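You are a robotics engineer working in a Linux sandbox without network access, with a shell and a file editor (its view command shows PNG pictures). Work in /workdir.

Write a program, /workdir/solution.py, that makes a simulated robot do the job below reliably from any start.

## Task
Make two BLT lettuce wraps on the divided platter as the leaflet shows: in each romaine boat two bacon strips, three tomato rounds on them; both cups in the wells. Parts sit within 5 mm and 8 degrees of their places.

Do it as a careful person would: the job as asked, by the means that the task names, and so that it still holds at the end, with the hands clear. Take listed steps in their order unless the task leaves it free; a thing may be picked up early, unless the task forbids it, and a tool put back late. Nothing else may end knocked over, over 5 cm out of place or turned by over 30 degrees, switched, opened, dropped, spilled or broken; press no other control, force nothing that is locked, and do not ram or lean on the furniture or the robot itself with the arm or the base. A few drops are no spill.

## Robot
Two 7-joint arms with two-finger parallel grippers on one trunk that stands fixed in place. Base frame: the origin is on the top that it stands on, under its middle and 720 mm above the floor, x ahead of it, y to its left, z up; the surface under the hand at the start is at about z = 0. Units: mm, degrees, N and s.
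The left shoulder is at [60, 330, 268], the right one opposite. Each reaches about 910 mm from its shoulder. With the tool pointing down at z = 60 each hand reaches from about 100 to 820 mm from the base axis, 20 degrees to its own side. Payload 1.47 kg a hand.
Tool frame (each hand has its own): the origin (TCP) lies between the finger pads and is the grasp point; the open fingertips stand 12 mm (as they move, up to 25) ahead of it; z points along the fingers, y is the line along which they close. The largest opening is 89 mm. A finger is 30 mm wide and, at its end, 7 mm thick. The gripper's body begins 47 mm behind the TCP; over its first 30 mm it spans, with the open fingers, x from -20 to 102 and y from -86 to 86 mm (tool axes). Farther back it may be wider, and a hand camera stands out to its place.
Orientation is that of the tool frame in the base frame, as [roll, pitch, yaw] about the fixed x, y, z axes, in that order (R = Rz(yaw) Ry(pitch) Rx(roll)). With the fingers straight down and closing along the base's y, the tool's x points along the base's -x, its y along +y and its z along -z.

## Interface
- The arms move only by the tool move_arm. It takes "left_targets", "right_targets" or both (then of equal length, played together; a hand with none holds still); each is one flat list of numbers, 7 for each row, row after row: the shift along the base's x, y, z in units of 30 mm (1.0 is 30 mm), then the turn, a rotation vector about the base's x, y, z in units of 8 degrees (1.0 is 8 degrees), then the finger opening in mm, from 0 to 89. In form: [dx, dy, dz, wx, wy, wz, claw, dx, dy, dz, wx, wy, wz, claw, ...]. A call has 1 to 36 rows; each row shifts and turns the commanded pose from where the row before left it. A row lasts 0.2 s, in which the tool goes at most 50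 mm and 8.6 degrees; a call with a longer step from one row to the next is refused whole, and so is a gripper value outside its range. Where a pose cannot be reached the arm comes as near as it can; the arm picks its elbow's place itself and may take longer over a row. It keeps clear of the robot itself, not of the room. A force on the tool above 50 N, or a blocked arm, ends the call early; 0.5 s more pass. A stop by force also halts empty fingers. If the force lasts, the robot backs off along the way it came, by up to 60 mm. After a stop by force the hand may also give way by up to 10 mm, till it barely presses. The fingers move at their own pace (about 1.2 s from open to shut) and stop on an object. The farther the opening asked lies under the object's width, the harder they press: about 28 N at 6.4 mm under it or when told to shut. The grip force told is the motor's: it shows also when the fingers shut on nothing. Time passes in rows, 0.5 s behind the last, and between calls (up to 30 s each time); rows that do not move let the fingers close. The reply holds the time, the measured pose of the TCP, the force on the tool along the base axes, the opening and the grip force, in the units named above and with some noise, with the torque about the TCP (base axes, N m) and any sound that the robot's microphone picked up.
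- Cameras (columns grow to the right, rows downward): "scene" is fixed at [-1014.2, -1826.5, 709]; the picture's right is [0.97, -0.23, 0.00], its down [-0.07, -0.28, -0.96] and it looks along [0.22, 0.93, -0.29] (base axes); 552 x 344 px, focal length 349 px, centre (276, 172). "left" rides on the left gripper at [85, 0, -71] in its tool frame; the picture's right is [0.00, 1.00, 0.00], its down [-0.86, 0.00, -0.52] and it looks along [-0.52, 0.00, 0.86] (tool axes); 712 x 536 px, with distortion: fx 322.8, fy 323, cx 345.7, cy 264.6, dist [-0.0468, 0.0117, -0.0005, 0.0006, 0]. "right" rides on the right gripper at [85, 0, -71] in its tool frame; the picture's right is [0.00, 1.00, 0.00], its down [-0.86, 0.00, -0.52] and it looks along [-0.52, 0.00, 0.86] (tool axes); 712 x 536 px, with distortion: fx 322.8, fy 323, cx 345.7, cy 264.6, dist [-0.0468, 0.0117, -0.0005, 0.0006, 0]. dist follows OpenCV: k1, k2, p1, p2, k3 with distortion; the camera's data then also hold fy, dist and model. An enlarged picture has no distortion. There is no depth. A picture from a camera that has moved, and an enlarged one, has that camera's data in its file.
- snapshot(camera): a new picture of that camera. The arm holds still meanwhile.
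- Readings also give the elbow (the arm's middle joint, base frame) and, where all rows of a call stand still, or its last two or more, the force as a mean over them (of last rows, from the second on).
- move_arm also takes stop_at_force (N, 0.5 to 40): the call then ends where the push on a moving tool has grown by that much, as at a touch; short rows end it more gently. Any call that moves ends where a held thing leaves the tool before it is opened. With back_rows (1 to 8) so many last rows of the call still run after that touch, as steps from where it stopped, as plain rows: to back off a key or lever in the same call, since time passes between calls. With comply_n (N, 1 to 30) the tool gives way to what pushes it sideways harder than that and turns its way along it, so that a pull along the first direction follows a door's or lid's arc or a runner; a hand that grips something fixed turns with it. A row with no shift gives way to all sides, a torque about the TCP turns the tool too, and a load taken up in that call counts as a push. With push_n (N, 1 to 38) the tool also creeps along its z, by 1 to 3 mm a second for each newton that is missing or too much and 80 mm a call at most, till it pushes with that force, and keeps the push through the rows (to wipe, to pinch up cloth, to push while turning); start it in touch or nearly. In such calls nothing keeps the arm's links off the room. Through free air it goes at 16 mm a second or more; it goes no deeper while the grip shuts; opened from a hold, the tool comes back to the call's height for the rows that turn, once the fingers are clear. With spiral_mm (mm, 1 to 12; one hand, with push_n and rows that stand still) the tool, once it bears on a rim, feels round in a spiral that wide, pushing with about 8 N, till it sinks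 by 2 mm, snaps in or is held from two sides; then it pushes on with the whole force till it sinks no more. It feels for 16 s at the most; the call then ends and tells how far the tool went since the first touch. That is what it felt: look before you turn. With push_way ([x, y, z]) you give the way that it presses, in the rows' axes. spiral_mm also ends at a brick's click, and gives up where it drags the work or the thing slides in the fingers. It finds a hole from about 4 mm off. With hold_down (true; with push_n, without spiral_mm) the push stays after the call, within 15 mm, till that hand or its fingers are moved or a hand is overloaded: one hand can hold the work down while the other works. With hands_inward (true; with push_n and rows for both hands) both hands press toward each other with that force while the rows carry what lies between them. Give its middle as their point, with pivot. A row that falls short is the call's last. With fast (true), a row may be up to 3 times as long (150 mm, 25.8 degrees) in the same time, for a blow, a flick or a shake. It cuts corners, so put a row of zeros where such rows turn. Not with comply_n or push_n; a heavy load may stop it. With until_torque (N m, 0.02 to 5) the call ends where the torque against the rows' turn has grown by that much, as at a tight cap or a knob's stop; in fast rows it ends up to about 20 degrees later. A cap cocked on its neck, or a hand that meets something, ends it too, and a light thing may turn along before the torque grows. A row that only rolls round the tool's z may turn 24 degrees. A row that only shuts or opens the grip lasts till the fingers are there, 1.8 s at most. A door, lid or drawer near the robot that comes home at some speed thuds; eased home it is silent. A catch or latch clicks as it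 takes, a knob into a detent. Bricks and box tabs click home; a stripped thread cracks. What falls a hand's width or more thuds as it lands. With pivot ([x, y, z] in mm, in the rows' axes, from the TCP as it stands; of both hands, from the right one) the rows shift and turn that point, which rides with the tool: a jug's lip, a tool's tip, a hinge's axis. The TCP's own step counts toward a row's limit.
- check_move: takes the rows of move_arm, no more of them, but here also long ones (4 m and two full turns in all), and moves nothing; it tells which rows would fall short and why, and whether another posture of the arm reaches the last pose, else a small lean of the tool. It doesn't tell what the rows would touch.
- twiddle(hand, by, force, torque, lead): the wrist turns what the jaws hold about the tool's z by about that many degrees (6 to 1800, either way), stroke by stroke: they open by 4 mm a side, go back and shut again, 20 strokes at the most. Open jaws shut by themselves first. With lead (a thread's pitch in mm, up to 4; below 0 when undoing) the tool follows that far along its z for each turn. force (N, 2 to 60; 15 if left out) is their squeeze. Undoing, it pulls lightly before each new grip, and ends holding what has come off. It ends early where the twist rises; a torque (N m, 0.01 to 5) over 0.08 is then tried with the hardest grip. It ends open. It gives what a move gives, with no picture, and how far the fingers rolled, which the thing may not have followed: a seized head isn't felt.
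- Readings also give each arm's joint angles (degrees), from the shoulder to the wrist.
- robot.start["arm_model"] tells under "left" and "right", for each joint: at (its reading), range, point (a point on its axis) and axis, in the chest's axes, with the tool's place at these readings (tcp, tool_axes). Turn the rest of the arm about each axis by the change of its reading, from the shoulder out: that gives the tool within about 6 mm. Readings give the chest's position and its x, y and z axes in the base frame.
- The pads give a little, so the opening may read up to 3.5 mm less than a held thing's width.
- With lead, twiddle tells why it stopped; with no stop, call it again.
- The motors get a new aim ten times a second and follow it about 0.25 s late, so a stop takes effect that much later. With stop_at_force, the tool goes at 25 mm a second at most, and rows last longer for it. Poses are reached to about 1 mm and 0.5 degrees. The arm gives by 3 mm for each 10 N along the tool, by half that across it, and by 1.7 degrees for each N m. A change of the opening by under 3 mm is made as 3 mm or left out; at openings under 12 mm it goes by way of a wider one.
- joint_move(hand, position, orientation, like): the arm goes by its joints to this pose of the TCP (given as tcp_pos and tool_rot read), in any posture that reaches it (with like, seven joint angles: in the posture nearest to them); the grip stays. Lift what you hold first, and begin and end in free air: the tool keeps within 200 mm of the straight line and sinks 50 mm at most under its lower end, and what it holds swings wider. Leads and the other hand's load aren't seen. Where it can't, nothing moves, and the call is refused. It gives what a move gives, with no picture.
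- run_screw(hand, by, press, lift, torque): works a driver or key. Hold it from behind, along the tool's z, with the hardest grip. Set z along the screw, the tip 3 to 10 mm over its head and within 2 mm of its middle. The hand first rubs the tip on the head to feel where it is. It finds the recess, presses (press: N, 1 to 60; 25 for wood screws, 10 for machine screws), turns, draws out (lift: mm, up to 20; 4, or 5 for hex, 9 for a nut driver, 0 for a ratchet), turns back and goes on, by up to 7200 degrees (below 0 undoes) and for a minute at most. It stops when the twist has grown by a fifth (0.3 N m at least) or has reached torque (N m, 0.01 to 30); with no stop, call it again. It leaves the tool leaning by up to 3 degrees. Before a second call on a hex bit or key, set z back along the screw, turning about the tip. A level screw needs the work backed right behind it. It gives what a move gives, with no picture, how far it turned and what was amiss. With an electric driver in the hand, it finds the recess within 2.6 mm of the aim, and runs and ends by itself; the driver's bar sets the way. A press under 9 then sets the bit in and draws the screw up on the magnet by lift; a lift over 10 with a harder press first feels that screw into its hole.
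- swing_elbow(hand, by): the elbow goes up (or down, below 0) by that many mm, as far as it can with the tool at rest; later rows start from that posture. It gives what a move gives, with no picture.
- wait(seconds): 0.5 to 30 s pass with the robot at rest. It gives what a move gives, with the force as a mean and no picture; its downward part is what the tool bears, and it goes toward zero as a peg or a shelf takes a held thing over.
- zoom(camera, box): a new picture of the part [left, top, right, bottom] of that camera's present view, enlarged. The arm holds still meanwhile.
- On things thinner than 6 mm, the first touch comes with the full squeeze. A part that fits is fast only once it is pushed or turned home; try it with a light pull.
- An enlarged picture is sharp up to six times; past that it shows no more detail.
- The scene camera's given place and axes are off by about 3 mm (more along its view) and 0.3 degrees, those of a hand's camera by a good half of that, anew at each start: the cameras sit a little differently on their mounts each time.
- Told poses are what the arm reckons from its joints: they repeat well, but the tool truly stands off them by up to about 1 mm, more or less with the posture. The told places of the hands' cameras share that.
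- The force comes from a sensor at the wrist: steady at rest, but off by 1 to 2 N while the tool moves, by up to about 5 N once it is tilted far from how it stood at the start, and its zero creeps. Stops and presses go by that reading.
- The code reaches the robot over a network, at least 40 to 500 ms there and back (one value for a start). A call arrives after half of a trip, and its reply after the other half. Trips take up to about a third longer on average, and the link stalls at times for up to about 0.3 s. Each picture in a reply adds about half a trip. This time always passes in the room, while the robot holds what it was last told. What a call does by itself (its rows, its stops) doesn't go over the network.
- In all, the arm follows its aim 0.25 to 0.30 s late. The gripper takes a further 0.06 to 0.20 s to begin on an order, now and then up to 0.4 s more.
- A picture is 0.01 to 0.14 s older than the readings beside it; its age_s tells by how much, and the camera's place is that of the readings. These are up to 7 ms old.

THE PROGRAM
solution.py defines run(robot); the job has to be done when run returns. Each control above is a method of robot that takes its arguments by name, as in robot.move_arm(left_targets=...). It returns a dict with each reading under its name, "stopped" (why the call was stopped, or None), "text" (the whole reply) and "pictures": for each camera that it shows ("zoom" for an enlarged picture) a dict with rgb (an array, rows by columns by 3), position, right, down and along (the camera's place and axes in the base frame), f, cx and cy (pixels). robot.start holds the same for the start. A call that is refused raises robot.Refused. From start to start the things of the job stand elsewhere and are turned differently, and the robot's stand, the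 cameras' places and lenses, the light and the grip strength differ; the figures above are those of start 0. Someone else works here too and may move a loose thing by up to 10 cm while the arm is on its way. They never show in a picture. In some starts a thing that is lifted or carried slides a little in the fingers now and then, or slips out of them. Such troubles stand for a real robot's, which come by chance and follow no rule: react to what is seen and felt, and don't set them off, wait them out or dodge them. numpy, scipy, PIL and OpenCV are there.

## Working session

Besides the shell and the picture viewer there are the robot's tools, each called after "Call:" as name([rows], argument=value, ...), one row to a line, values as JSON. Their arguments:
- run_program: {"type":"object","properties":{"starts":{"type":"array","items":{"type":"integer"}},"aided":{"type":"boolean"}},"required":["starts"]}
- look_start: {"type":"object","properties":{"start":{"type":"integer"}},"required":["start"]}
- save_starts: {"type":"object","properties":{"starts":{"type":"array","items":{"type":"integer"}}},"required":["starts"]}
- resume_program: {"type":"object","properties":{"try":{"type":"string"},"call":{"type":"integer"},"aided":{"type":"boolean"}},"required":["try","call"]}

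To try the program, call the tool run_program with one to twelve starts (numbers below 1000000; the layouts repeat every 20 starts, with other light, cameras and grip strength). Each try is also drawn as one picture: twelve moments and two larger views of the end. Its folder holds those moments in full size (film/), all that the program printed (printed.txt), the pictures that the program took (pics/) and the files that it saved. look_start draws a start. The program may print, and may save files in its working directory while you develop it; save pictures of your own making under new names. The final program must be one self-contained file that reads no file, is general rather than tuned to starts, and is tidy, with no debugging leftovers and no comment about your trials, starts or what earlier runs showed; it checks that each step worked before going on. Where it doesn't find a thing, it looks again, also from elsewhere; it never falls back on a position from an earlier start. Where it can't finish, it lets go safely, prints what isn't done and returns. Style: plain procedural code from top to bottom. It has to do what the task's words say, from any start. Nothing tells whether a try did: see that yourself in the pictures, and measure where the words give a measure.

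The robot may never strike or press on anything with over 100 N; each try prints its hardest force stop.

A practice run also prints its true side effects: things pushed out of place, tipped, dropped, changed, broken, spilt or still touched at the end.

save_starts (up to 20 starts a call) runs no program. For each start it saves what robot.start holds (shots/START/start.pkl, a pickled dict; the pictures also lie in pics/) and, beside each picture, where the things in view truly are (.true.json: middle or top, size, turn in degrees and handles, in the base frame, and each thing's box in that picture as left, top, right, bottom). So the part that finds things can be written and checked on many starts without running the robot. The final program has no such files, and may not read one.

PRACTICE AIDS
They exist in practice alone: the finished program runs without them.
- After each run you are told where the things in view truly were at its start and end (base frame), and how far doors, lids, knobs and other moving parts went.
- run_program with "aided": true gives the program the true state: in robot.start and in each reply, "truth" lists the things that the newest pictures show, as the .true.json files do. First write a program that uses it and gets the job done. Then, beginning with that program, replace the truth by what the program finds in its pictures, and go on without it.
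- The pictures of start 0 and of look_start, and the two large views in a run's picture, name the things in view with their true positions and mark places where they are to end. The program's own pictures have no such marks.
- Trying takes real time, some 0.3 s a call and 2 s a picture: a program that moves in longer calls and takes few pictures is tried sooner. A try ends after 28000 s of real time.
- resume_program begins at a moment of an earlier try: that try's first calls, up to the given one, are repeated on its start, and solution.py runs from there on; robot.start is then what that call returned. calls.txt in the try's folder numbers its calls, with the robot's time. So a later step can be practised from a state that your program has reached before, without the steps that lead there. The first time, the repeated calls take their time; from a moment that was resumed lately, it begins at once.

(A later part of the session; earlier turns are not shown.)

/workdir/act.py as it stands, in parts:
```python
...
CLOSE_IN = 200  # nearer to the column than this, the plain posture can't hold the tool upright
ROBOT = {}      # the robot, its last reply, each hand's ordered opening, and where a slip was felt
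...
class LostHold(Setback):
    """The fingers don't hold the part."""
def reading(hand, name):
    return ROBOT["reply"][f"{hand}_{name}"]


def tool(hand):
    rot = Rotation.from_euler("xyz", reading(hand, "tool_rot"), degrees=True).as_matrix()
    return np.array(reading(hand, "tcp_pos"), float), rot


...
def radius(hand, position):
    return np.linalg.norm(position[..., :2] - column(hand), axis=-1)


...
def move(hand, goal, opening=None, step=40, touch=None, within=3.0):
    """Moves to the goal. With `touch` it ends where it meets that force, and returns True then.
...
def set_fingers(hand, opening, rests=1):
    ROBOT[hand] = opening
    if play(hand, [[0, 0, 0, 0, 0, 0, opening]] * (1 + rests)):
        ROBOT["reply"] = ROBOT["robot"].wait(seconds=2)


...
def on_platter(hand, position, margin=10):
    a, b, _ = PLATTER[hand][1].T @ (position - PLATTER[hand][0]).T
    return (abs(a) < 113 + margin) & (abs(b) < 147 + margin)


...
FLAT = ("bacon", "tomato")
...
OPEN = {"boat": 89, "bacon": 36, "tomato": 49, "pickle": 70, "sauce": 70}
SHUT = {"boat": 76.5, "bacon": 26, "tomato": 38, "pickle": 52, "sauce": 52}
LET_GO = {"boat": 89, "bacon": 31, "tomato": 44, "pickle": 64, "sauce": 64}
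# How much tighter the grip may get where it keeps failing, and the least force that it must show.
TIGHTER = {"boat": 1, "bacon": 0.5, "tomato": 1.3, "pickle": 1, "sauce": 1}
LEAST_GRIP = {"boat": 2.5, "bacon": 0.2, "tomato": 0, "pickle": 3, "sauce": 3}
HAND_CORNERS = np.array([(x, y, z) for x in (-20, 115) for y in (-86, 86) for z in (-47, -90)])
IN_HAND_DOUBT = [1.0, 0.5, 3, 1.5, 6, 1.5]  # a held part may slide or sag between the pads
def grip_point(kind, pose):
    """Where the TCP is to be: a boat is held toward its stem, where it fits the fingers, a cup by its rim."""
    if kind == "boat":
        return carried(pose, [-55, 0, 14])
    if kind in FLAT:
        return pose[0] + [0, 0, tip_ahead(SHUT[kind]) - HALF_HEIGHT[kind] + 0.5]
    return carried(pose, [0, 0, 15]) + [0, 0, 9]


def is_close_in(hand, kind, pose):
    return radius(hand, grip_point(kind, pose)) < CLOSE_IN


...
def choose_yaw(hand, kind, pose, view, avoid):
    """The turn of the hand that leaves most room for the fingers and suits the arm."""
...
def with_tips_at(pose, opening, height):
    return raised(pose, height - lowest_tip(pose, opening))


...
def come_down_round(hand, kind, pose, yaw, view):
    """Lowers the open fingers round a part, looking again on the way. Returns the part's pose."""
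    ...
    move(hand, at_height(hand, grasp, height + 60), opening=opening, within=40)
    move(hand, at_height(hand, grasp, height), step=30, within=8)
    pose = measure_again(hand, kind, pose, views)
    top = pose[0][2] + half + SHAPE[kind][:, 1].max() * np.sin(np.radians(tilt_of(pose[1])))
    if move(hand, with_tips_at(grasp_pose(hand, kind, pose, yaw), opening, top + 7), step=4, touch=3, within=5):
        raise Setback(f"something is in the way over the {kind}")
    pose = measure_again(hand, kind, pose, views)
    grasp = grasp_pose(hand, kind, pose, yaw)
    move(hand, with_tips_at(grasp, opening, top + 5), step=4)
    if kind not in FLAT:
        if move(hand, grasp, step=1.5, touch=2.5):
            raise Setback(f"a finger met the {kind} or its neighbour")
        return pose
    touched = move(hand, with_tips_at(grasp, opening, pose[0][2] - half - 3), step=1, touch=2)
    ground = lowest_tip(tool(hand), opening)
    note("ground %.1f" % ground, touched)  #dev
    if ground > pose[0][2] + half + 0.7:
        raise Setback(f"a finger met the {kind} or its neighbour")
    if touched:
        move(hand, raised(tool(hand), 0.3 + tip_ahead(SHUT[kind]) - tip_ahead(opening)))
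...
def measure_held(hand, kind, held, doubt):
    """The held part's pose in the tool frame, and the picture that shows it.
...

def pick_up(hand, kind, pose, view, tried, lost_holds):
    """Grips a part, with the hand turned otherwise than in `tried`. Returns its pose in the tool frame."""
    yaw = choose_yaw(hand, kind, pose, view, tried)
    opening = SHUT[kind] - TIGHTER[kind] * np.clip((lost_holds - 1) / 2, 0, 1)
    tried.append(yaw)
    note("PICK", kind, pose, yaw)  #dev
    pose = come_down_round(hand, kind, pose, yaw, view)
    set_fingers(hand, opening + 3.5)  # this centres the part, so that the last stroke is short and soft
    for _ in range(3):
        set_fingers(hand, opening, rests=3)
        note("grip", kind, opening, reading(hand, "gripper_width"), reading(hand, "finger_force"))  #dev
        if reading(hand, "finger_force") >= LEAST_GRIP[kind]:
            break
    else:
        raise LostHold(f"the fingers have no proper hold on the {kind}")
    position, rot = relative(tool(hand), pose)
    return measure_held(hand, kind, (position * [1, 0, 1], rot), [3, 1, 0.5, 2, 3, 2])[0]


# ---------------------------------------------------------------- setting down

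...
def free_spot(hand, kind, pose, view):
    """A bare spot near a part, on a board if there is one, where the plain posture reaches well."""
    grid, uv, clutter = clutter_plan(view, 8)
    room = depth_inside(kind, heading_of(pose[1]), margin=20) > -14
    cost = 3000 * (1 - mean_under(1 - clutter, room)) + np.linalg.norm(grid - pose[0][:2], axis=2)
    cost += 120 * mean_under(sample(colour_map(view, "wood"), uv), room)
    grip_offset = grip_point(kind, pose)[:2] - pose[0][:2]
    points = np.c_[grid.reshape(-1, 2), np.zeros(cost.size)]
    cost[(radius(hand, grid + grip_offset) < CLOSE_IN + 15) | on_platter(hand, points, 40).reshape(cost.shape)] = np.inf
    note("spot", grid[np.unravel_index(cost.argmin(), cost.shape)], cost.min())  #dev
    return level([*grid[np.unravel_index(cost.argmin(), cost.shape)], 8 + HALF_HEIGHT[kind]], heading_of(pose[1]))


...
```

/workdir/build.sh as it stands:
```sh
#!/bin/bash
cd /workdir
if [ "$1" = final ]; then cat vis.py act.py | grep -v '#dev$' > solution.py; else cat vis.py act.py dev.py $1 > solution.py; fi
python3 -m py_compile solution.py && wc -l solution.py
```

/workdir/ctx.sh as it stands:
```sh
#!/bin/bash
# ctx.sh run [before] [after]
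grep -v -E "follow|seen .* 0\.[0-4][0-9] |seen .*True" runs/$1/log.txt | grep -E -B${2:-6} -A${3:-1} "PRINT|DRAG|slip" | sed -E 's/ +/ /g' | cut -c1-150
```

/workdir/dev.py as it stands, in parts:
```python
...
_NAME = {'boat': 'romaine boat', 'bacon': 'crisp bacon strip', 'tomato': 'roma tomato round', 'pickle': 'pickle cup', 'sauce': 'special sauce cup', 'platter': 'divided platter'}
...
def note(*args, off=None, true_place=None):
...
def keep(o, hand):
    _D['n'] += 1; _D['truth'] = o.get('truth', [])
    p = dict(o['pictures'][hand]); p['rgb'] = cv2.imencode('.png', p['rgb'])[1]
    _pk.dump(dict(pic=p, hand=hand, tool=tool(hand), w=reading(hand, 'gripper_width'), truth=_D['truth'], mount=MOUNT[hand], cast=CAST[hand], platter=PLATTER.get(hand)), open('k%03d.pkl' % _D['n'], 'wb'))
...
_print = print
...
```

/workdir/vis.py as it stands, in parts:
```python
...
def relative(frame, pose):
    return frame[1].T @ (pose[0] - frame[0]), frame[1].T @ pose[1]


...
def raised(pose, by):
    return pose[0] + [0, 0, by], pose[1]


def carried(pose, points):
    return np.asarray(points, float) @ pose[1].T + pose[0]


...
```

View /workdir/v/m.png

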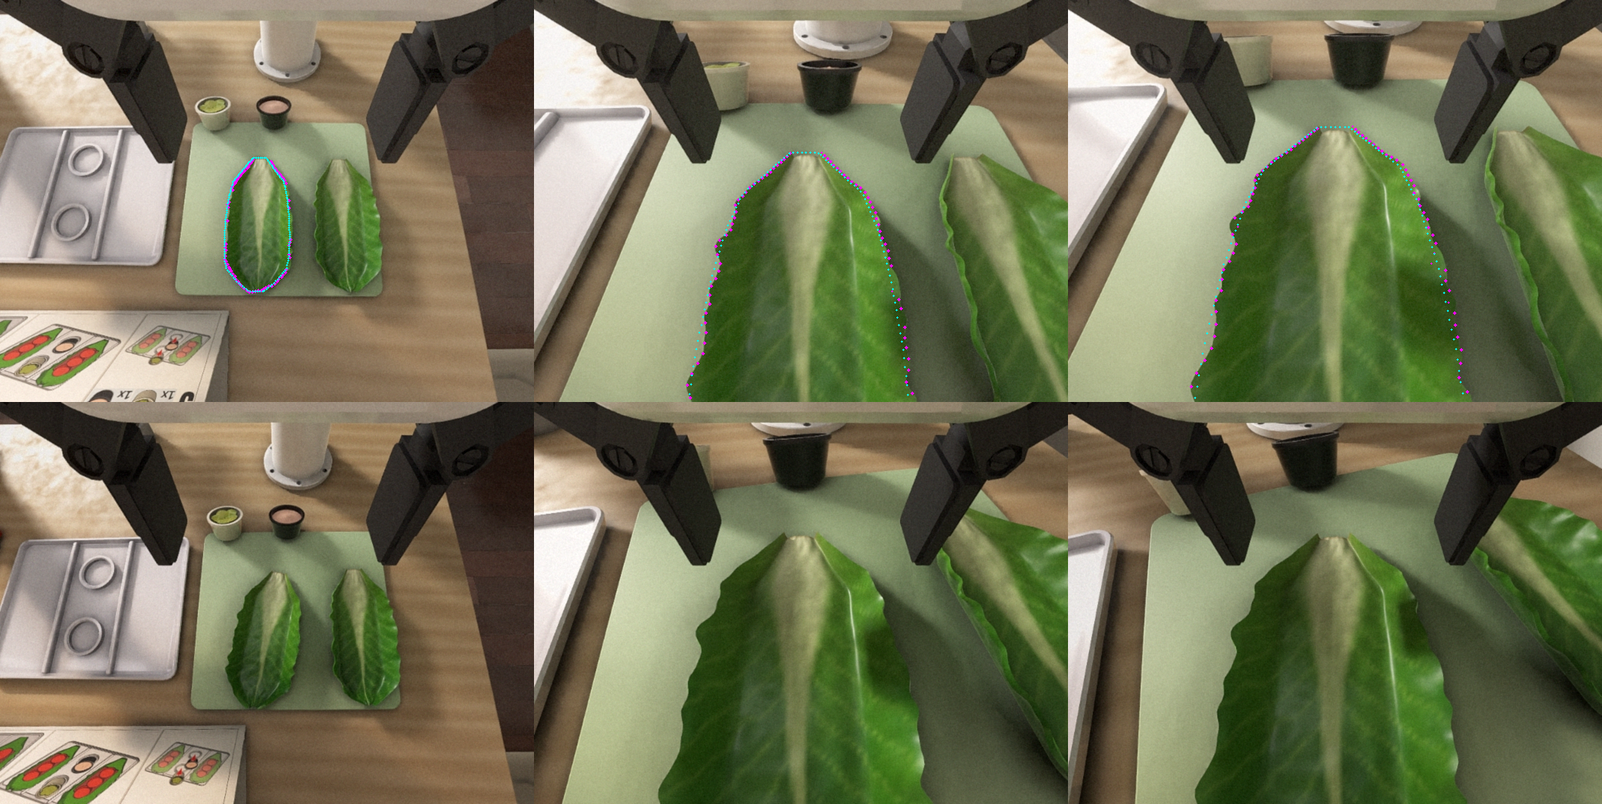

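```bash
cd /workdir && awk '$2>44 && $2<58' runs/027_start214/calls.txt; echo; awk '$2>305 && $2<322' runs/027_start215/calls.txt; echo; awk '$2>262 && $2<273' runs/027_start215/calls.txt; cat ex8.py | head -40; grep -h "grip bacon" runs/02[567]_*/log.txt | grep " 26.00 2" | awk '{print $6,$7}' | sort -k2 -n | awk '{printf "%s/%s ",$1,$2}'
```

```text
21 44.4 s move_arm
22 44.5 s snapshot
23 46.5 s move_arm
24 46.6 s snapshot
25 47.7 s move_arm
26 51.4 s move_arm
27 52.8 s move_arm
28 54.3 s move_arm
29 55.7 s move_arm
30 57.2 s move_arm

166 305.2 s move_arm
167 305.6 s snapshot
168 307.1 s move_arm
169 310.7 s move_arm
170 312.3 s move_arm
171 314.4 s move_arm
172 317.3 s wait
173 319.1 s move_arm
174 320.9 s move_arm

141 263.2 s move_arm
142 267.0 s move_arm
143 268.2 s move_arm
144 269.9 s move_arm
145 271.7 s move_arm
146 272.1 s snapshot
def eul(R): return [float(x) for x in Rot.from_matrix(R).as_euler('xyz',degrees=True)]
def jm(h,p,R,like):
    try: S['last']=S['r'].joint_move(hand=h,position=p,orientation=eul(R),like=like); rep(h,'jm')
    except Exception as e: print('refused',e)
def mv(h,p,R,g=None):
    p0,R0=pose(h); d=np.array(p,float)-p0; w=Rot.from_matrix(R@R0.T).as_rotvec(degrees=True)
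    n=int(max(1,np.ceil(np.linalg.norm(d)/40),np.ceil(np.linalg.norm(w)/8)))
    return (list(d/n/30)+list(w/n/8)+[g or 50.])*n
def run(robot):
    init(robot); h='right'
    go(h,[370,-310,280]); jm(h,[370,-310,260],down(180,12),[0,-35,0,140,0,70,0])
    jm(h,[330,-330,240],down(150,0),[0,-10,0,125,170,-62,-142])
    S['last']=robot.move_arm(right_targets=mv(h,[270,-330,130],down(150))); rep(h)
    for yaw in (160,135,90):
      for lean in (0,-8,10):
        s=''
        for r in (180,160,145,130,120,110,100):
            R=Rot.from_euler('y',-lean,degrees=True).as_matrix()@down(yaw)
            t=robot.check_move(right_targets=mv(h,[60+r,-330,33],R))['text']
            s+=' %d:%s'%(r,'ok' if 'every row' in t else t[t.find('(row')+7:][:75])
            if 'every row' not in t: break
        print(yaw,lean,s)
    for p,y in (([230,-330,130],150),([200,-330,80],150),([200,-330,130],150),([230,-230,130],180),([230,-450,130],110),([300,-330,150],60),([300,-200,150],0),([330,50,80],0),([379,146,80],0),([330,-330,240],100)):
        S['last']=o=robot.move_arm(right_targets=mv(h,p,down(y))); rep(h,str((p,y)))
        if p[0]==200 and p[2]==80: snap(h,'near'); snap('scene','sc',[280,20,552,240])
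    jm(h,[370,-310,260],down(180,12),[0,-35,0,140,0,70,0])
25.70/0.00 25.70/0.00 25.70/0.00 26.00/0.00 26.00/0.00 26.00/0.00 26.80/0.60 26.80/0.70 26.80/0.90 26.90/0.90 26.70/1.00 26.80/1.00 26.90/1.00 26.90/1.00 26.90/1.00 26.60/1.10 26.70/1.10 26.80/1.10 26.90/1.10 26.90/1.20 26.90/1.20 26.90/1.20 26.90/1.20 26.90/1.20 26.90/1.20 26.90/1.30 26.70/1.40 26.80/1.40 26.90/1.40 26.70/1.50 26.70/1.50 26.80/1.50 26.80/1.50 26.90/1.50 26.90/1.50 26.90/1.50 26.90/1.50 26.60/1.60 26.70/1.60 26.80/1.60 26.80/1.60 26.80/1.60 26.80/1.60 26.90/1.60 26.90/1.60 26.90/1.60 26.90/1.60 26.60/1.70 26.70/1.70 26.80/1.70 26.80/1.70 26.90/1.70 26.70/1.80 26.80/1.80 26.90/1.80 26.90/1.80 26.60/1.90 26.60/1.90 26.70/1.90 26.80/1.90 26.80/1.90 26.90/1.90 26.90/1.90 26.70/2.00 26.90/2.00 26.60/2.10 26.70/2.10 26.70/2.10 26.80/2.10 26.80/2.10 26.80/2.10 26.80/2.10 26.80/2.10 26.80/2.10 26.90/2.10 26.90/2.10 26.90/2.10 26.90/2.10 26.60/2.20 26.70/2.20 26.80/2.20 26.80/2.20 26.80/2.20 26.90/2.20 26.90/2.20 26.90/2.20 26.70/2.30 26.80/2.30 26.80/2.30 26.90/2.30 26.90/2.30 26.60/2.40 26.70/2.40 26.80/2.40 26.80/2.40 26.80/2.40 26.90/2.40 26.90/2.40 26.70/2.50 26.80/2.50 26.80/2.50 26.80/2.50 26.90/2.50 26.90/2.60 26.90/2.60 26.90/2.60 26.70/2.70 26.80/2.70 26.90/2.70 26.90/2.70 26.90/2.70 26.90/2.70 26.80/2.80 26.90/2.80 26.70/2.90 26.70/3.10 26.80/3.10 26.80/3.20 26.90/3.20 
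```

```bash
cd /workdir && cat > exr.py <<'E'

def show(hand, label, kind):
    o = ROBOT['robot'].snapshot(camera=hand); keep(o, hand)
    T = [t for t in o.get('truth', []) if t['name'] == _NAME[kind]]
    p = tool(hand)[0]
    t = min(T, key=lambda t: np.linalg.norm(p - t['centre'])) if T else {}
    _print(label, reading(hand, 'gripper_width'), reading(hand, 'finger_force'), reading(hand, 'force'), p, t.get('centre'), t.get('yaw'), t.get('tilt'), t.get('size'), str(ROBOT['reply']['stopped'])[:40])
def run(robot):
    ROBOT.update(robot=robot, reply=robot.start, left=89, right=89, slip=None)
    if robot.start['right_gripper_width'] < 40:
        hand, kind = 'right', 'bacon'
        ROBOT[hand] = 26
        show(hand, 'start', kind)
        for opening in (25.3, 24.6, 23.9, 23.2, 22.5):
            set_fingers(hand, opening + 3.5); set_fingers(hand, opening, rests=3); show(hand, opening, kind)
            if reading(hand, 'finger_force') > 0.8: break
        move(hand, raised(tool(hand), 30), step=5); show(hand, 'lift', kind)
    else:
        hand, kind = 'left', 'boat'
        show(hand, 'start', kind)
        for opening in (80, 76.5):
            set_fingers(hand, opening, rests=1 if opening == 80 else 3); show(hand, opening, kind)
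        for opening in (75, 73.5, 72, 70.5):
            set_fingers(hand, opening + 3.5); set_fingers(hand, opening, rests=3); show(hand, opening, kind)
            if reading(hand, 'finger_force') > 2.5: break
        move(hand, raised(tool(hand), 30), step=5); show(hand, 'lift', kind)
E
./build.sh exr.py
```

```text
1196 solution.py
```

Call:
resume_program(try="027_start214", call=26, aided=true)

```text
start 214: the program ran to its end; ended at 68 s after 19 calls; force stops 0; side effects: none; picture: runs/028_start214/film.png
truly, at the start (base frame, mm): romaine boat middle [382.0, 409.0, 21.0], turned -90.0 degrees; crisp bacon strip middle [379.0, -270.0, 18.0], turned 1.0 degrees; crisp bacon strip middle [441.0, -268.0, 18.0], turned 1.0 degrees; roma tomato round middle [319.0, -305.0, 12.0], turned -89.0 degrees; roma tomato round middle [323.0, -229.0, 12.0], turned 59.0 degrees; romaine boat middle [382.0, 287.0, 21.0], turned -90.0 degrees; crisp bacon strip middle [382.0, -410.0, 18.0], turned 1.0 degrees; crisp bacon strip middle [444.0, -408.0, 18.0], turned 1.0 degrees; roma tomato round middle [313.0, -391.0, 12.0], turned -137.0 degrees; roma tomato round middle [216.0, -414.0, 10.0], turned -149.0 degrees; roma tomato round middle [209.0, -218.0, 10.0], turned -92.0 degrees; pickle cup middle [208.0, 209.0, 23.0], turned -148.0 degrees; green prep board middle [350.0, 315.0, 4.0], turned -90.0 degrees; lettuce wrap leaflet middle [608.0, 40.0, 133.0], turned -89.0 degrees; divided platter middle [335.0, 0.0, 7.0], turned -90.0 degrees; bacon rack board middle [348.0, -340.0, 8.0], turned -89.0 degrees
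truly, at the end (base frame, mm): romaine boat middle [382.0, 409.0, 21.0], turned -90.0 degrees; crisp bacon strip middle [379.0, -270.0, 18.0], turned 1.0 degrees; crisp bacon strip middle [441.0, -268.0, 18.0], turned 1.0 degrees; roma tomato round middle [237.0, -295.0, 12.0], turned 76.0 degrees; roma tomato round middle [319.0, -305.0, 12.0], turned -89.0 degrees; roma tomato round middle [323.0, -229.0, 12.0], turned 59.0 degrees; romaine boat middle [386.0, 271.0, 21.0], turned -105.0 degrees; crisp bacon strip middle [382.0, -410.0, 18.0], turned 1.0 degrees; crisp bacon strip middle [444.0, -408.0, 18.0], turned 1.0 degrees; roma tomato round middle [313.0, -391.0, 12.0], turned -137.0 degrees; roma tomato round middle [216.0, -414.0, 10.0], turned -149.0 degrees; roma tomato round middle [209.0, -218.0, 10.0], turned -92.0 degrees; special sauce cup middle [206.0, 306.0, 23.0], turned -103.0 degrees; pickle cup middle [207.0, 209.0, 23.0], turned -148.0 degrees; green prep board middle [350.0, 315.0, 4.0], turned -90.0 degrees; bacon rack board middle [348.0, -340.0, 8.0], turned -89.0 degrees
start 88.9 0.0 [0.2, 0.1, 0.5] [327.6 291.6  35.9] [382.0, 281.0, 31.0] -90.0 22 [92.0, 196.0, 26.0] None
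80 79.9 0.3 [-0.1, -0.2, 0.8] [327.5 291.6  36. ] [380.0, 274.0, 40.0] -89.0 32 [92.0, 196.0, 26.0] None
76.5 76.0 0.2 [0.3, -0.1, 0.4] [327.6 291.6  36.1] [382.0, 260.0, 38.0] -101.0 44 [92.0, 196.0, 26.0] None
75 75.2 0.2 [0.2, 0.0, 0.4] [327.5 291.6  36.1] [382.0, 256.0, 38.0] -105.0 43 [92.0, 196.0, 26.0] None
73.5 75.2 0.7 [0.0, -0.1, 0.3] [327.5 291.6  36.1] [382.0, 256.0, 38.0] -105.0 43 [92.0, 196.0, 26.0] None
72 72.0 0.6 [0.0, 0.0, 0.3] [327.5 291.6  36.1] [382.0, 254.0, 38.0] -106.0 45 [92.0, 196.0, 26.0] None
70.5 72.0 0.1 [0.1, 0.1, 0.3] [327.5 291.6  36.1] [382.0, 254.0, 38.0] -106.0 45 [92.0, 196.0, 26.0] None
lift 72.0 0.2 [-0.2, 0.0, 0.0] [328.3 292.   66. ] [386.0, 271.0, 21.0] -105.0 0 [92.0, 196.0, 26.0] None
```

Call:
resume_program(try="027_start215", call=174, aided=true)

```text
start 215: the program ran to its end; ended at 340 s after 15 calls; force stops 0; side effects: blt bacon3 is still touched; picture: runs/029_start215/film.png
truly, at the start (base frame, mm): romaine boat middle [382.0, 459.0, 21.0], turned -90.0 degrees; crisp bacon strip middle [373.0, -195.0, 18.0], turned -2.0 degrees; crisp bacon strip middle [435.0, -197.0, 18.0], turned -2.0 degrees; roma tomato round middle [238.0, -361.0, 12.0], turned 150.0 degrees; roma tomato round middle [230.0, -133.0, 12.0], turned -4.0 degrees; roma tomato round middle [309.0, -299.0, 12.0], turned -92.0 degrees; romaine boat middle [382.0, 337.0, 21.0], turned -90.0 degrees; crisp bacon strip middle [368.0, -335.0, 18.0], turned -2.0 degrees; crisp bacon strip middle [430.0, -337.0, 18.0], turned -2.0 degrees; roma tomato round middle [307.0, -371.0, 12.0], turned -92.0 degrees; roma tomato round middle [246.0, -188.0, 12.0], turned -92.0 degrees; roma tomato round middle [203.0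, -281.0, 10.0], turned 136.0 degrees; green prep board middle [350.0, 365.0, 4.0], turned -90.0 degrees; lettuce wrap leaflet middle [605.0, 50.0, 133.0], turned -90.0 degrees; divided platter middle [335.0, 50.0, 7.0], turned -90.0 degrees; bacon rack board middle [339.0, -264.0, 8.0], turned -92.0 degrees
truly, at the end (base frame, mm): romaine boat middle [337.0, 146.0, 19.0], turned -90.0 degrees; roma tomato round middle [238.0, -361.0, 12.0], turned 150.0 degrees; roma tomato round middle [230.0, -133.0, 12.0], turned -4.0 degrees; roma tomato round middle [309.0, -299.0, 12.0], turned -92.0 degrees; romaine boat middle [334.0, -46.0, 19.0], turned -90.0 degrees; crisp bacon strip middle [338.0, -31.0, 11.0], turned -90.0 degrees; crisp bacon strip middle [430.0, -337.0, 47.0], turned -2.0 degrees; roma tomato round middle [307.0, -371.0, 12.0], turned -92.0 degrees; roma tomato round middle [246.0, -188.0, 12.0], turned -92.0 degrees; roma tomato round middle [202.0, -281.0, 10.0], turned 137.0 degrees; bacon rack board middle [339.0, -264.0, 8.0], turned -92.0 degrees; green prep board middle [350.0, 365.0, 4.0], turned -90.0 degrees; folded t-shirt middle [314.0, -688.0, 10.0], turned -91.0 degrees; folded t-shirt middle [311.0, -692.0, 31.0], turned -89.0 degrees; divided platter middle [335.0, 50.0, 7.0], turned -90.0 degrees; lettuce wrap leaflet middle [605.0, 50.0, 133.0], turned -90.0 degrees
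start 26.0 0.0 [0.3, -0.3, 0.0] [ 429.7 -335.5   41.1] [430.0, -337.0, 18.0] -2.0 0 [27.0, 108.0, 4.0] None
25.3 25.1 0.0 [0.2, -0.3, 0.6] [ 429.8 -335.5   41.1] [430.0, -337.0, 18.0] -2.0 0 [27.0, 108.0, 4.0] None
24.6 23.9 0.0 [0.2, -0.1, 0.4] [ 429.8 -335.4   41.2] [430.0, -337.0, 18.0] -2.0 0 [27.0, 108.0, 4.0] None
23.9 23.9 0.0 [0.2, -0.2, 0.3] [ 429.9 -335.4   41.2] [430.0, -337.0, 18.0] -2.0 0 [27.0, 108.0, 4.0] None
23.2 23.9 1.5 [0.2, 0.0, 0.4] [ 429.9 -335.3   41.2] [430.0, -337.0, 18.0] -2.0 0 [27.0, 108.0, 4.0] None
lift 23.9 1.6 [0.2, -0.1, -0.1] [ 430.  -335.4   70.3] [430.0, -337.0, 47.0] -2.0 0 [27.0, 108.0, 4.0] None
```

```bash
cd /workdir; grep -h "grip tomato" runs/02[67]_*/log.txt | awk '{print $5,$7}' | sort -k1,1 -k2,2n | uniq -c | awk '{printf "%s:%s×%s ",$2,$3,$1}'; echo; grep -h "grip tomato" runs/02[67]_*/log.txt | awk '{print $6}' | sort -n | uniq -c | awk '{printf "%s×%s ",$2,$1}'; echo; grep -h -E "grip (pickle|sauce)" runs/027_*/log.txt | awk '{printf "%s/%s ",$6,$7}'; echo; for f in runs/02[567]_*/log.txt; do grep "grip " $f | awk -v f=$f '{if ($2==p && f!~/21[45]|134/) print f, q, "->", $0; p=$2; q=$0}'; done | cut -c1-150 | head -12; for s in 206 210 216; do echo == $s; ./ctx.sh 027_start$s 4 2 | cut -c1-120; done
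```

```text
38.00:0.00×3 38.00:0.10×3 38.00:0.20×1 38.00:0.30×7 38.00:0.40×21 38.00:0.50×10 38.00:0.60×18 38.00:0.70×12 38.00:0.80×22 38.00:0.90×14 38.00:1.00×18 38.00:1.10×11 38.00:1.20×11 38.00:1.30×6 38.00:1.40×3 38.00:1.70×1 
36.30×1 36.40×1 36.70×2 37.80×4 37.90×4 38.00×25 38.10×36 38.20×8 38.30×18 38.40×31 38.50×29 38.80×1 38.90×1 
54.70/18.50 54.50/18.10 54.00/17.30 54.90/17.60 54.30/17.30 55.60/14.60 55.30/17.40 55.30/14.60 54.70/17.60 54.00/17.50 55.40/16.80 55.40/14.60 54.80/16.30 54.70/17.60 54.40/17.00 54.40/17.20 55.20/16.10 54.90/16.90 54.90/16.40 54.00/17.60 55.80/14.30 55.80/16.60 55.00/14.30 55.00/17.30 54.70/17.90 54.70/17.60 
== 206
 405.9 #77 held tomato [0.4 0.4 25.1] [3.8 -0.2] 0.98 0.30
 409.4 #78 held tomato [0.2 0.5 26.1] [5.0 0.4] 0.96 0.20
 412.2 #78 down False [0.6 0.6 0.4] [0.1 -0.3 -0.5] [-2 -4 18 157 2 26 13]
 417.4 #79 placed tomato (44, -96, 10) [4.1 0.4 -0.0] 0.00 0.90 1.00
 424.8 #79 DRAG [-3.0 -0.5 0.0 0.0 0.0 -0.0] 20.83 0.00 [-0.2 0.1 0.3] [-2 -3 17 157 3 27 12]
 426.0 #79 dragged 20.25 [1.0 0.1 2.4]
 429.6 #80 placed tomato (44, -96, 10) [0.6 -0.2 0.0] -0.00 1.66 1.00
--
 547.5 #102 measured pickle [211.8 61.5 24.9] h-0 t1 1.00
 549.8 #103 measured pickle [211.9 61.6 25.1] h-0 t1 1.00
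 556.7 #103 grip pickle 52.00 55.40 16.80
 556.7 #104 held pickle [-0.4 -0.6 23.3] [-0.4 0.1] 0.98 16.80
 560.5 #104 slip felt [290.7 -33.7 87.5] 50.50 0.00
 563.3 #105 held pickle [-0.5 -0.6 23.1] [1.0 -0.8] 0.26 0.10
 564.9 #106 held pickle [-0.6 -0.7 23.0] [-7.0 4.0] 0.46 0.10
 566.3 #106 PRINT pickle: the pickle isn't between the fingers
 569.4 #108 seen pickle [246.4 21.9 22.0] h0 t1 0.99 False
 569.4 #108 PICK pickle [246.4 21.9 22.0] h0 t1 130
== 210
 113.0 #17 grip boat 76.50 78.10 3.60
 113.0 #18 held boat [-55.5 1.3 16.4] [-11.0 3.7] 0.83 3.60
 121.1 #19 held boat [-56.0 1.2 17.2] [-11.0 9.4] 0.35 3.00
 123.2 #20 held boat [-56.0 1.1 14.2] [-10.8 8.8] 0.39 2.30
 123.2 #20 PRINT boat: the boat isn't between the fingers
 147.0 #21 seen boat [337.3 121.2 20.9] h0 t5 0.90 False
 150.5 #22 seen boat [337.0 118.8 20.8] h1 t6 0.88 False
== 216
 55.6 #9 measured boat [421.7 220.0 21.8] h1 t1 0.87
 58.7 #10 measured boat [421.7 220.0 22.0] h1 t1 0.88
 71.4 #10 grip boat 76.50 78.40 5.30
 71.4 #11 held boat [56.2 0.3 14.9] [-1.3 -0.4] 0.68 5.30
 76.8 #11 slip felt [349.9 163.9 92.6] 76.80 0.10
 79.6 #12 held boat [56.2 0.3 14.9] [-1.3 -0.4] 0.00 0.00
 82.1 #13 held boat [56.2 0.3 14.9] [-1.3 -0.4] 0.00 0.10
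 84.6 #13 PRINT boat: the boat isn't between the fingers
 86.4 #14 seen boat [398.7 218.4 20.8] h0 t2 0.86 False
 89.8 #15 seen boat [396.9 389.4 21.1] h136 t2 0.87 False
--
 109.7 #17 grip boat 76.50 78.00 3.10
 109.7 #18 held boat [54.3 -0.4 15.6] [2.5 -3.2] 0.84 3.10
 116.4 #19 held boat [54.2 -0.4 14.3] [14.7 -3.2] 0.16 1.30
 118.9 #20 held boat [54.3 -0.4 16.4] [0.2 -2.9] 0.06 1.60
 118.9 #20 PRINT boat: the boat isn't between the fingers
 140.9 #21 seen boat [333.8 -78.0 20.8] h0 t2 0.85 False
 140.9 #21 PICK boat [333.8 -78.0 20.8] h0 t2 180.42
--
 189.5 #29 measured boat [396.7 389.1 22.6] h136 t1 0.88
 192.7 #30 measured boat [396.5 389.1 22.8] h136 t1 0.88
 202.0 #30 grip boat 76.50 77.60 6.60
 202.0 #31 held boat [-56.9 -0.6 16.2] [1.8 2.7] 0.59 6.60
 204.7 #31 slip felt [436.3 351.7 47.9] 76.00 0.00
 211.7 #32 held boat [-56.9 -0.6 16.2] [1.8 2.7] 0.00 0.10
 214.1 #33 held boat [-56.9 -0.6 16.4] [1.8 2.7] 0.05 0.10
 216.6 #33 PRINT boat: the boat isn't between the fingers
 226.5 #35 seen boat [396.9 388.3 21.1] h136 t3 0.88 False
 226.5 #35 PICK boat [396.9 388.3 21.1] h136 t3 136.09
--
 865.8 #126 measured pickle [220.6 153.2 24.9] h-0 t1 1.00
 869.0 #127 measured pickle [220.7 153.2 24.8] h-0 t0 1.00
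 878.0 #127 grip pickle 52.00 55.80 14.30
 878.0 #128 held pickle [0.7 -0.5 25.4] [0.1 -0.0] 0.98 14.30
 884.0 #128 slip felt [371.4 -33.9 89.9] 51.50 0.00
 885.2 #129 held pickle [0.9 -0.5 24.9] [11.0 -6.3] 0.29 0.00
 887.7 #130 held pickle [0.4 -0.5 22.6] [-8.0 4.6] 0.45 0.00
 890.0 #130 PRINT pickle: the pickle isn't between the fingers
 891.6 #131 seen pickle [322.4 26.5 22.5] h1 t16 1.00 False
 891.6 #131 PICK pickle [322.4 26.5 22.5] h1 t16 100
--
 966.0 #142 held sauce [-0.8 -0.3 23.6] [0.6 -0.1] 0.98 14.30
 966.0 #142 spot [254.0 231.6] 66.65
 971.7 #143 held sauce [0.4 -0.3 32.4] [1.0 0.3] 0.92 14.70
 974.1 #144 held sauce [0.3 -0.2 32.5] [1.0 0.4] 0.90 15.00
 974.1 #144 PRINT sauce: the sauce isn't between the fingers
 994.4 #144 posture left False [-73 28 121 126 155 -72 -127]
1002.4 #145 seen sauce [255.6 231.4 23.2] h11 t1 0.94 False
```

```bash
cd /workdir && grep -A3 -E "grip tomato 38.00 [0-9.]+ 0\.[0-2]0" runs/02[67]_*/log.txt | grep -E "grip|held|PRINT" | sed -E 's/runs.//; s/.log.txt//; s/ +/ /g' | cut -c1-100
```

```text
026_start121: 492.6 #83 grip tomato 38.00 38.50 0.10
026_start121- 492.6 #84 held tomato [0.2 0.7 20.9] [-0.9 0.5] 0.98 0.10 | err [0.3 -0.2 -0.2] t0
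026_start121- 496.8 #85 held tomato [-0.2 0.9 21.3] [-2.3 0.5] 1.00 0.20 | err [-0.9 -0.8 -0.6] t0
026_start121: 622.9 #100 grip tomato 38.00 38.50 0.00
026_start121- 622.9 #101 held tomato [0.3 0.6 20.7] [0.6 -1.4] 0.93 0.00 | err [0.3 -0.4 0.0] t0
026_start121- 627.2 #102 held tomato [-0.1 0.5 21.6] [2.2 -1.4] 1.00 0.60 | err [-0.3 -0.1 -1.0] t0
026_start128: 502.2 #84 grip tomato 38.00 38.40 0.20
026_start128- 502.2 #85 held tomato [-0.8 0.6 20.5] [-0.5 -0.3] 0.94 0.20 | err [0.6 -0.7 0.0] t0
026_start128- 506.8 #86 held tomato [-1.1 0.8 21.1] [-1.4 0.3] 1.00 0.80 | err [-0.6 -0.5 -1.1] t0
026_start128: 633.5 #101 grip tomato 38.00 38.40 0.00
026_start128- 633.5 #102 held tomato [0.7 0.6 20.6] [-2.2 -0.4] 1.00 0.00 | err [0.5 -0.4 -0.3] t0
026_start128- 638.1 #103 held tomato [0.2 0.7 21.0] [-6.3 -1.2] 1.00 0.40 | err [0.1 -0.7 -0.6] t0
026_start138: 668.9 #94 grip tomato 38.00 38.50 0.10
026_start138- 668.9 #95 held tomato [0.2 -0.0 20.7] [2.3 -0.2] 1.00 0.10 | err [0.7 -0.6 0.2] t0
026_start138- 674.9 #96 held tomato [0.2 0.0 21.5] [2.5 0.3] 1.00 0.70 | err [0.4 0.0 -1.0] t0
027_start200: 306.8 #54 grip tomato 38.00 38.40 0.10
027_start200- 306.8 #55 held tomato [-0.3 -0.1 21.4] [1.7 0.3] 0.96 0.10
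027_start200- 312.4 #56 held tomato [-0.7 0.2 22.7] [5.5 -1.0] 1.00 0.60
027_start205: 532.6 #80 grip tomato 38.00 38.00 0.00
027_start205- 532.6 #81 held tomato [1.0 -0.9 20.9] [0.2 0.5] 0.98 0.00
027_start205- 537.5 #82 held tomato [0.7 -0.8 21.4] [2.6 0.8] 1.00 0.20
```

```bash
cd /workdir && python3 - <<'E'
s=open('act.py').read()
def rep(a,b):
    global s
    assert s.count(a)==1,(s.count(a),a)
    s=s.replace(a,b)
rep('''"tomato": 38, "pickle": 52''','''"tomato": 37.6, "pickle": 52''')
rep('''# How much tighter the grip may get where it keeps failing, and the least force that it must show.
TIGHTER = {"boat": 1, "bacon": 0.5, "tomato": 1.3, "pickle": 1, "sauce": 1}
LEAST_GRIP = {"boat": 2.5, "bacon": 0.2, "tomato": 0, "pickle": 3, "sauce": 3}
''','''# The least force that a grip must show, and the step by which it gets tighter until it does.
LEAST_GRIP = {"boat": 2.5, "bacon": 0.5, "tomato": 0.2, "pickle": 3, "sauce": 3}
TIGHTER = 0.9
''')
rep('''        return carried(pose, [-55, 0, 14])
''','''        return carried(pose, [-55, 0, 7]) + [0, 0, 7]
''')
rep('''def is_close_in(hand, kind, pose):
    return radius(hand, grip_point(kind, pose)) < CLOSE_IN
''','''def run_up(kind, pose):
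    """From the grip to where the fingers come down: round a boat they do so nearer to its narrow stem."""
    return pose[1][:, 0] * (-22 if kind == "boat" else 0)


def is_close_in(hand, kind, pose):
    point = grip_point(kind, pose)
    return min(radius(hand, point), radius(hand, point + run_up(kind, pose))) < CLOSE_IN
''')
rep('''    move(hand, with_tips_at(grasp, opening, top + 5), step=4)
    if kind not in FLAT:
        if move(hand, grasp, step=1.5, touch=2.5):
''','''    entry = grasp[0] + run_up(kind, pose), grasp[1]
    move(hand, with_tips_at(entry, opening, top + 5), step=4)
    if kind not in FLAT:
        if move(hand, entry, step=1.5, touch=2.5) or move(hand, grasp, step=2, touch=2.5):
''')
a=s.index('def pick_up('); b=s.index('# ---------------------------------------------------------------- setting down')
s=s[:a]+'''def shut_on(hand, kind, opening):
    """Shuts the fingers to that opening, and farther in small steps until they press on the part."""
    for opening in opening - TIGHTER * np.arange(5):
        set_fingers(hand, opening + 4)  # this centres the part, so that the last stroke is short and soft
        for _ in range(2):
            set_fingers(hand, opening, rests=3)
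            note("grip", kind, opening, reading(hand, "gripper_width"), reading(hand, "finger_force"))  #dev
            if reading(hand, "finger_force") >= LEAST_GRIP[kind]:
                return
    raise LostHold(f"the fingers have no proper hold on the {kind}")


def pick_up(hand, kind, pose, view, tried, lost_holds):
    """Grips a part, with the hand turned otherwise than in `tried`. Returns its pose in the tool frame."""
    yaw = choose_yaw(hand, kind, pose, view, tried)
    tried.append(yaw)
    note("PICK", kind, pose, yaw)  #dev
    pose = come_down_round(hand, kind, pose, yaw, view)
    shut_on(hand, kind, SHUT[kind] - TIGHTER * np.clip((lost_holds - 1) / 3, 0, 1))
    position, rot = relative(tool(hand), pose)
    return measure_held(hand, kind, (position * [1, 0, 1], rot), [3, 1, 0.5, 2, 3, 2])[0]


'''+s[b:]
rep('''    cost[(radius(hand, grid + grip_offset) < CLOSE_IN + 15) | on_platter(hand, points, 40).reshape(cost.shape)] = np.inf
''','''    cost[radius(hand, grid + grip_offset) < CLOSE_IN + 15 + np.linalg.norm(run_up(kind, pose))] = np.inf
    cost[on_platter(hand, points, 40).reshape(cost.shape)] = np.inf
''')
open('act.py','w').write(s)
E
./build.sh
```

```text
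1182 solution.py
```

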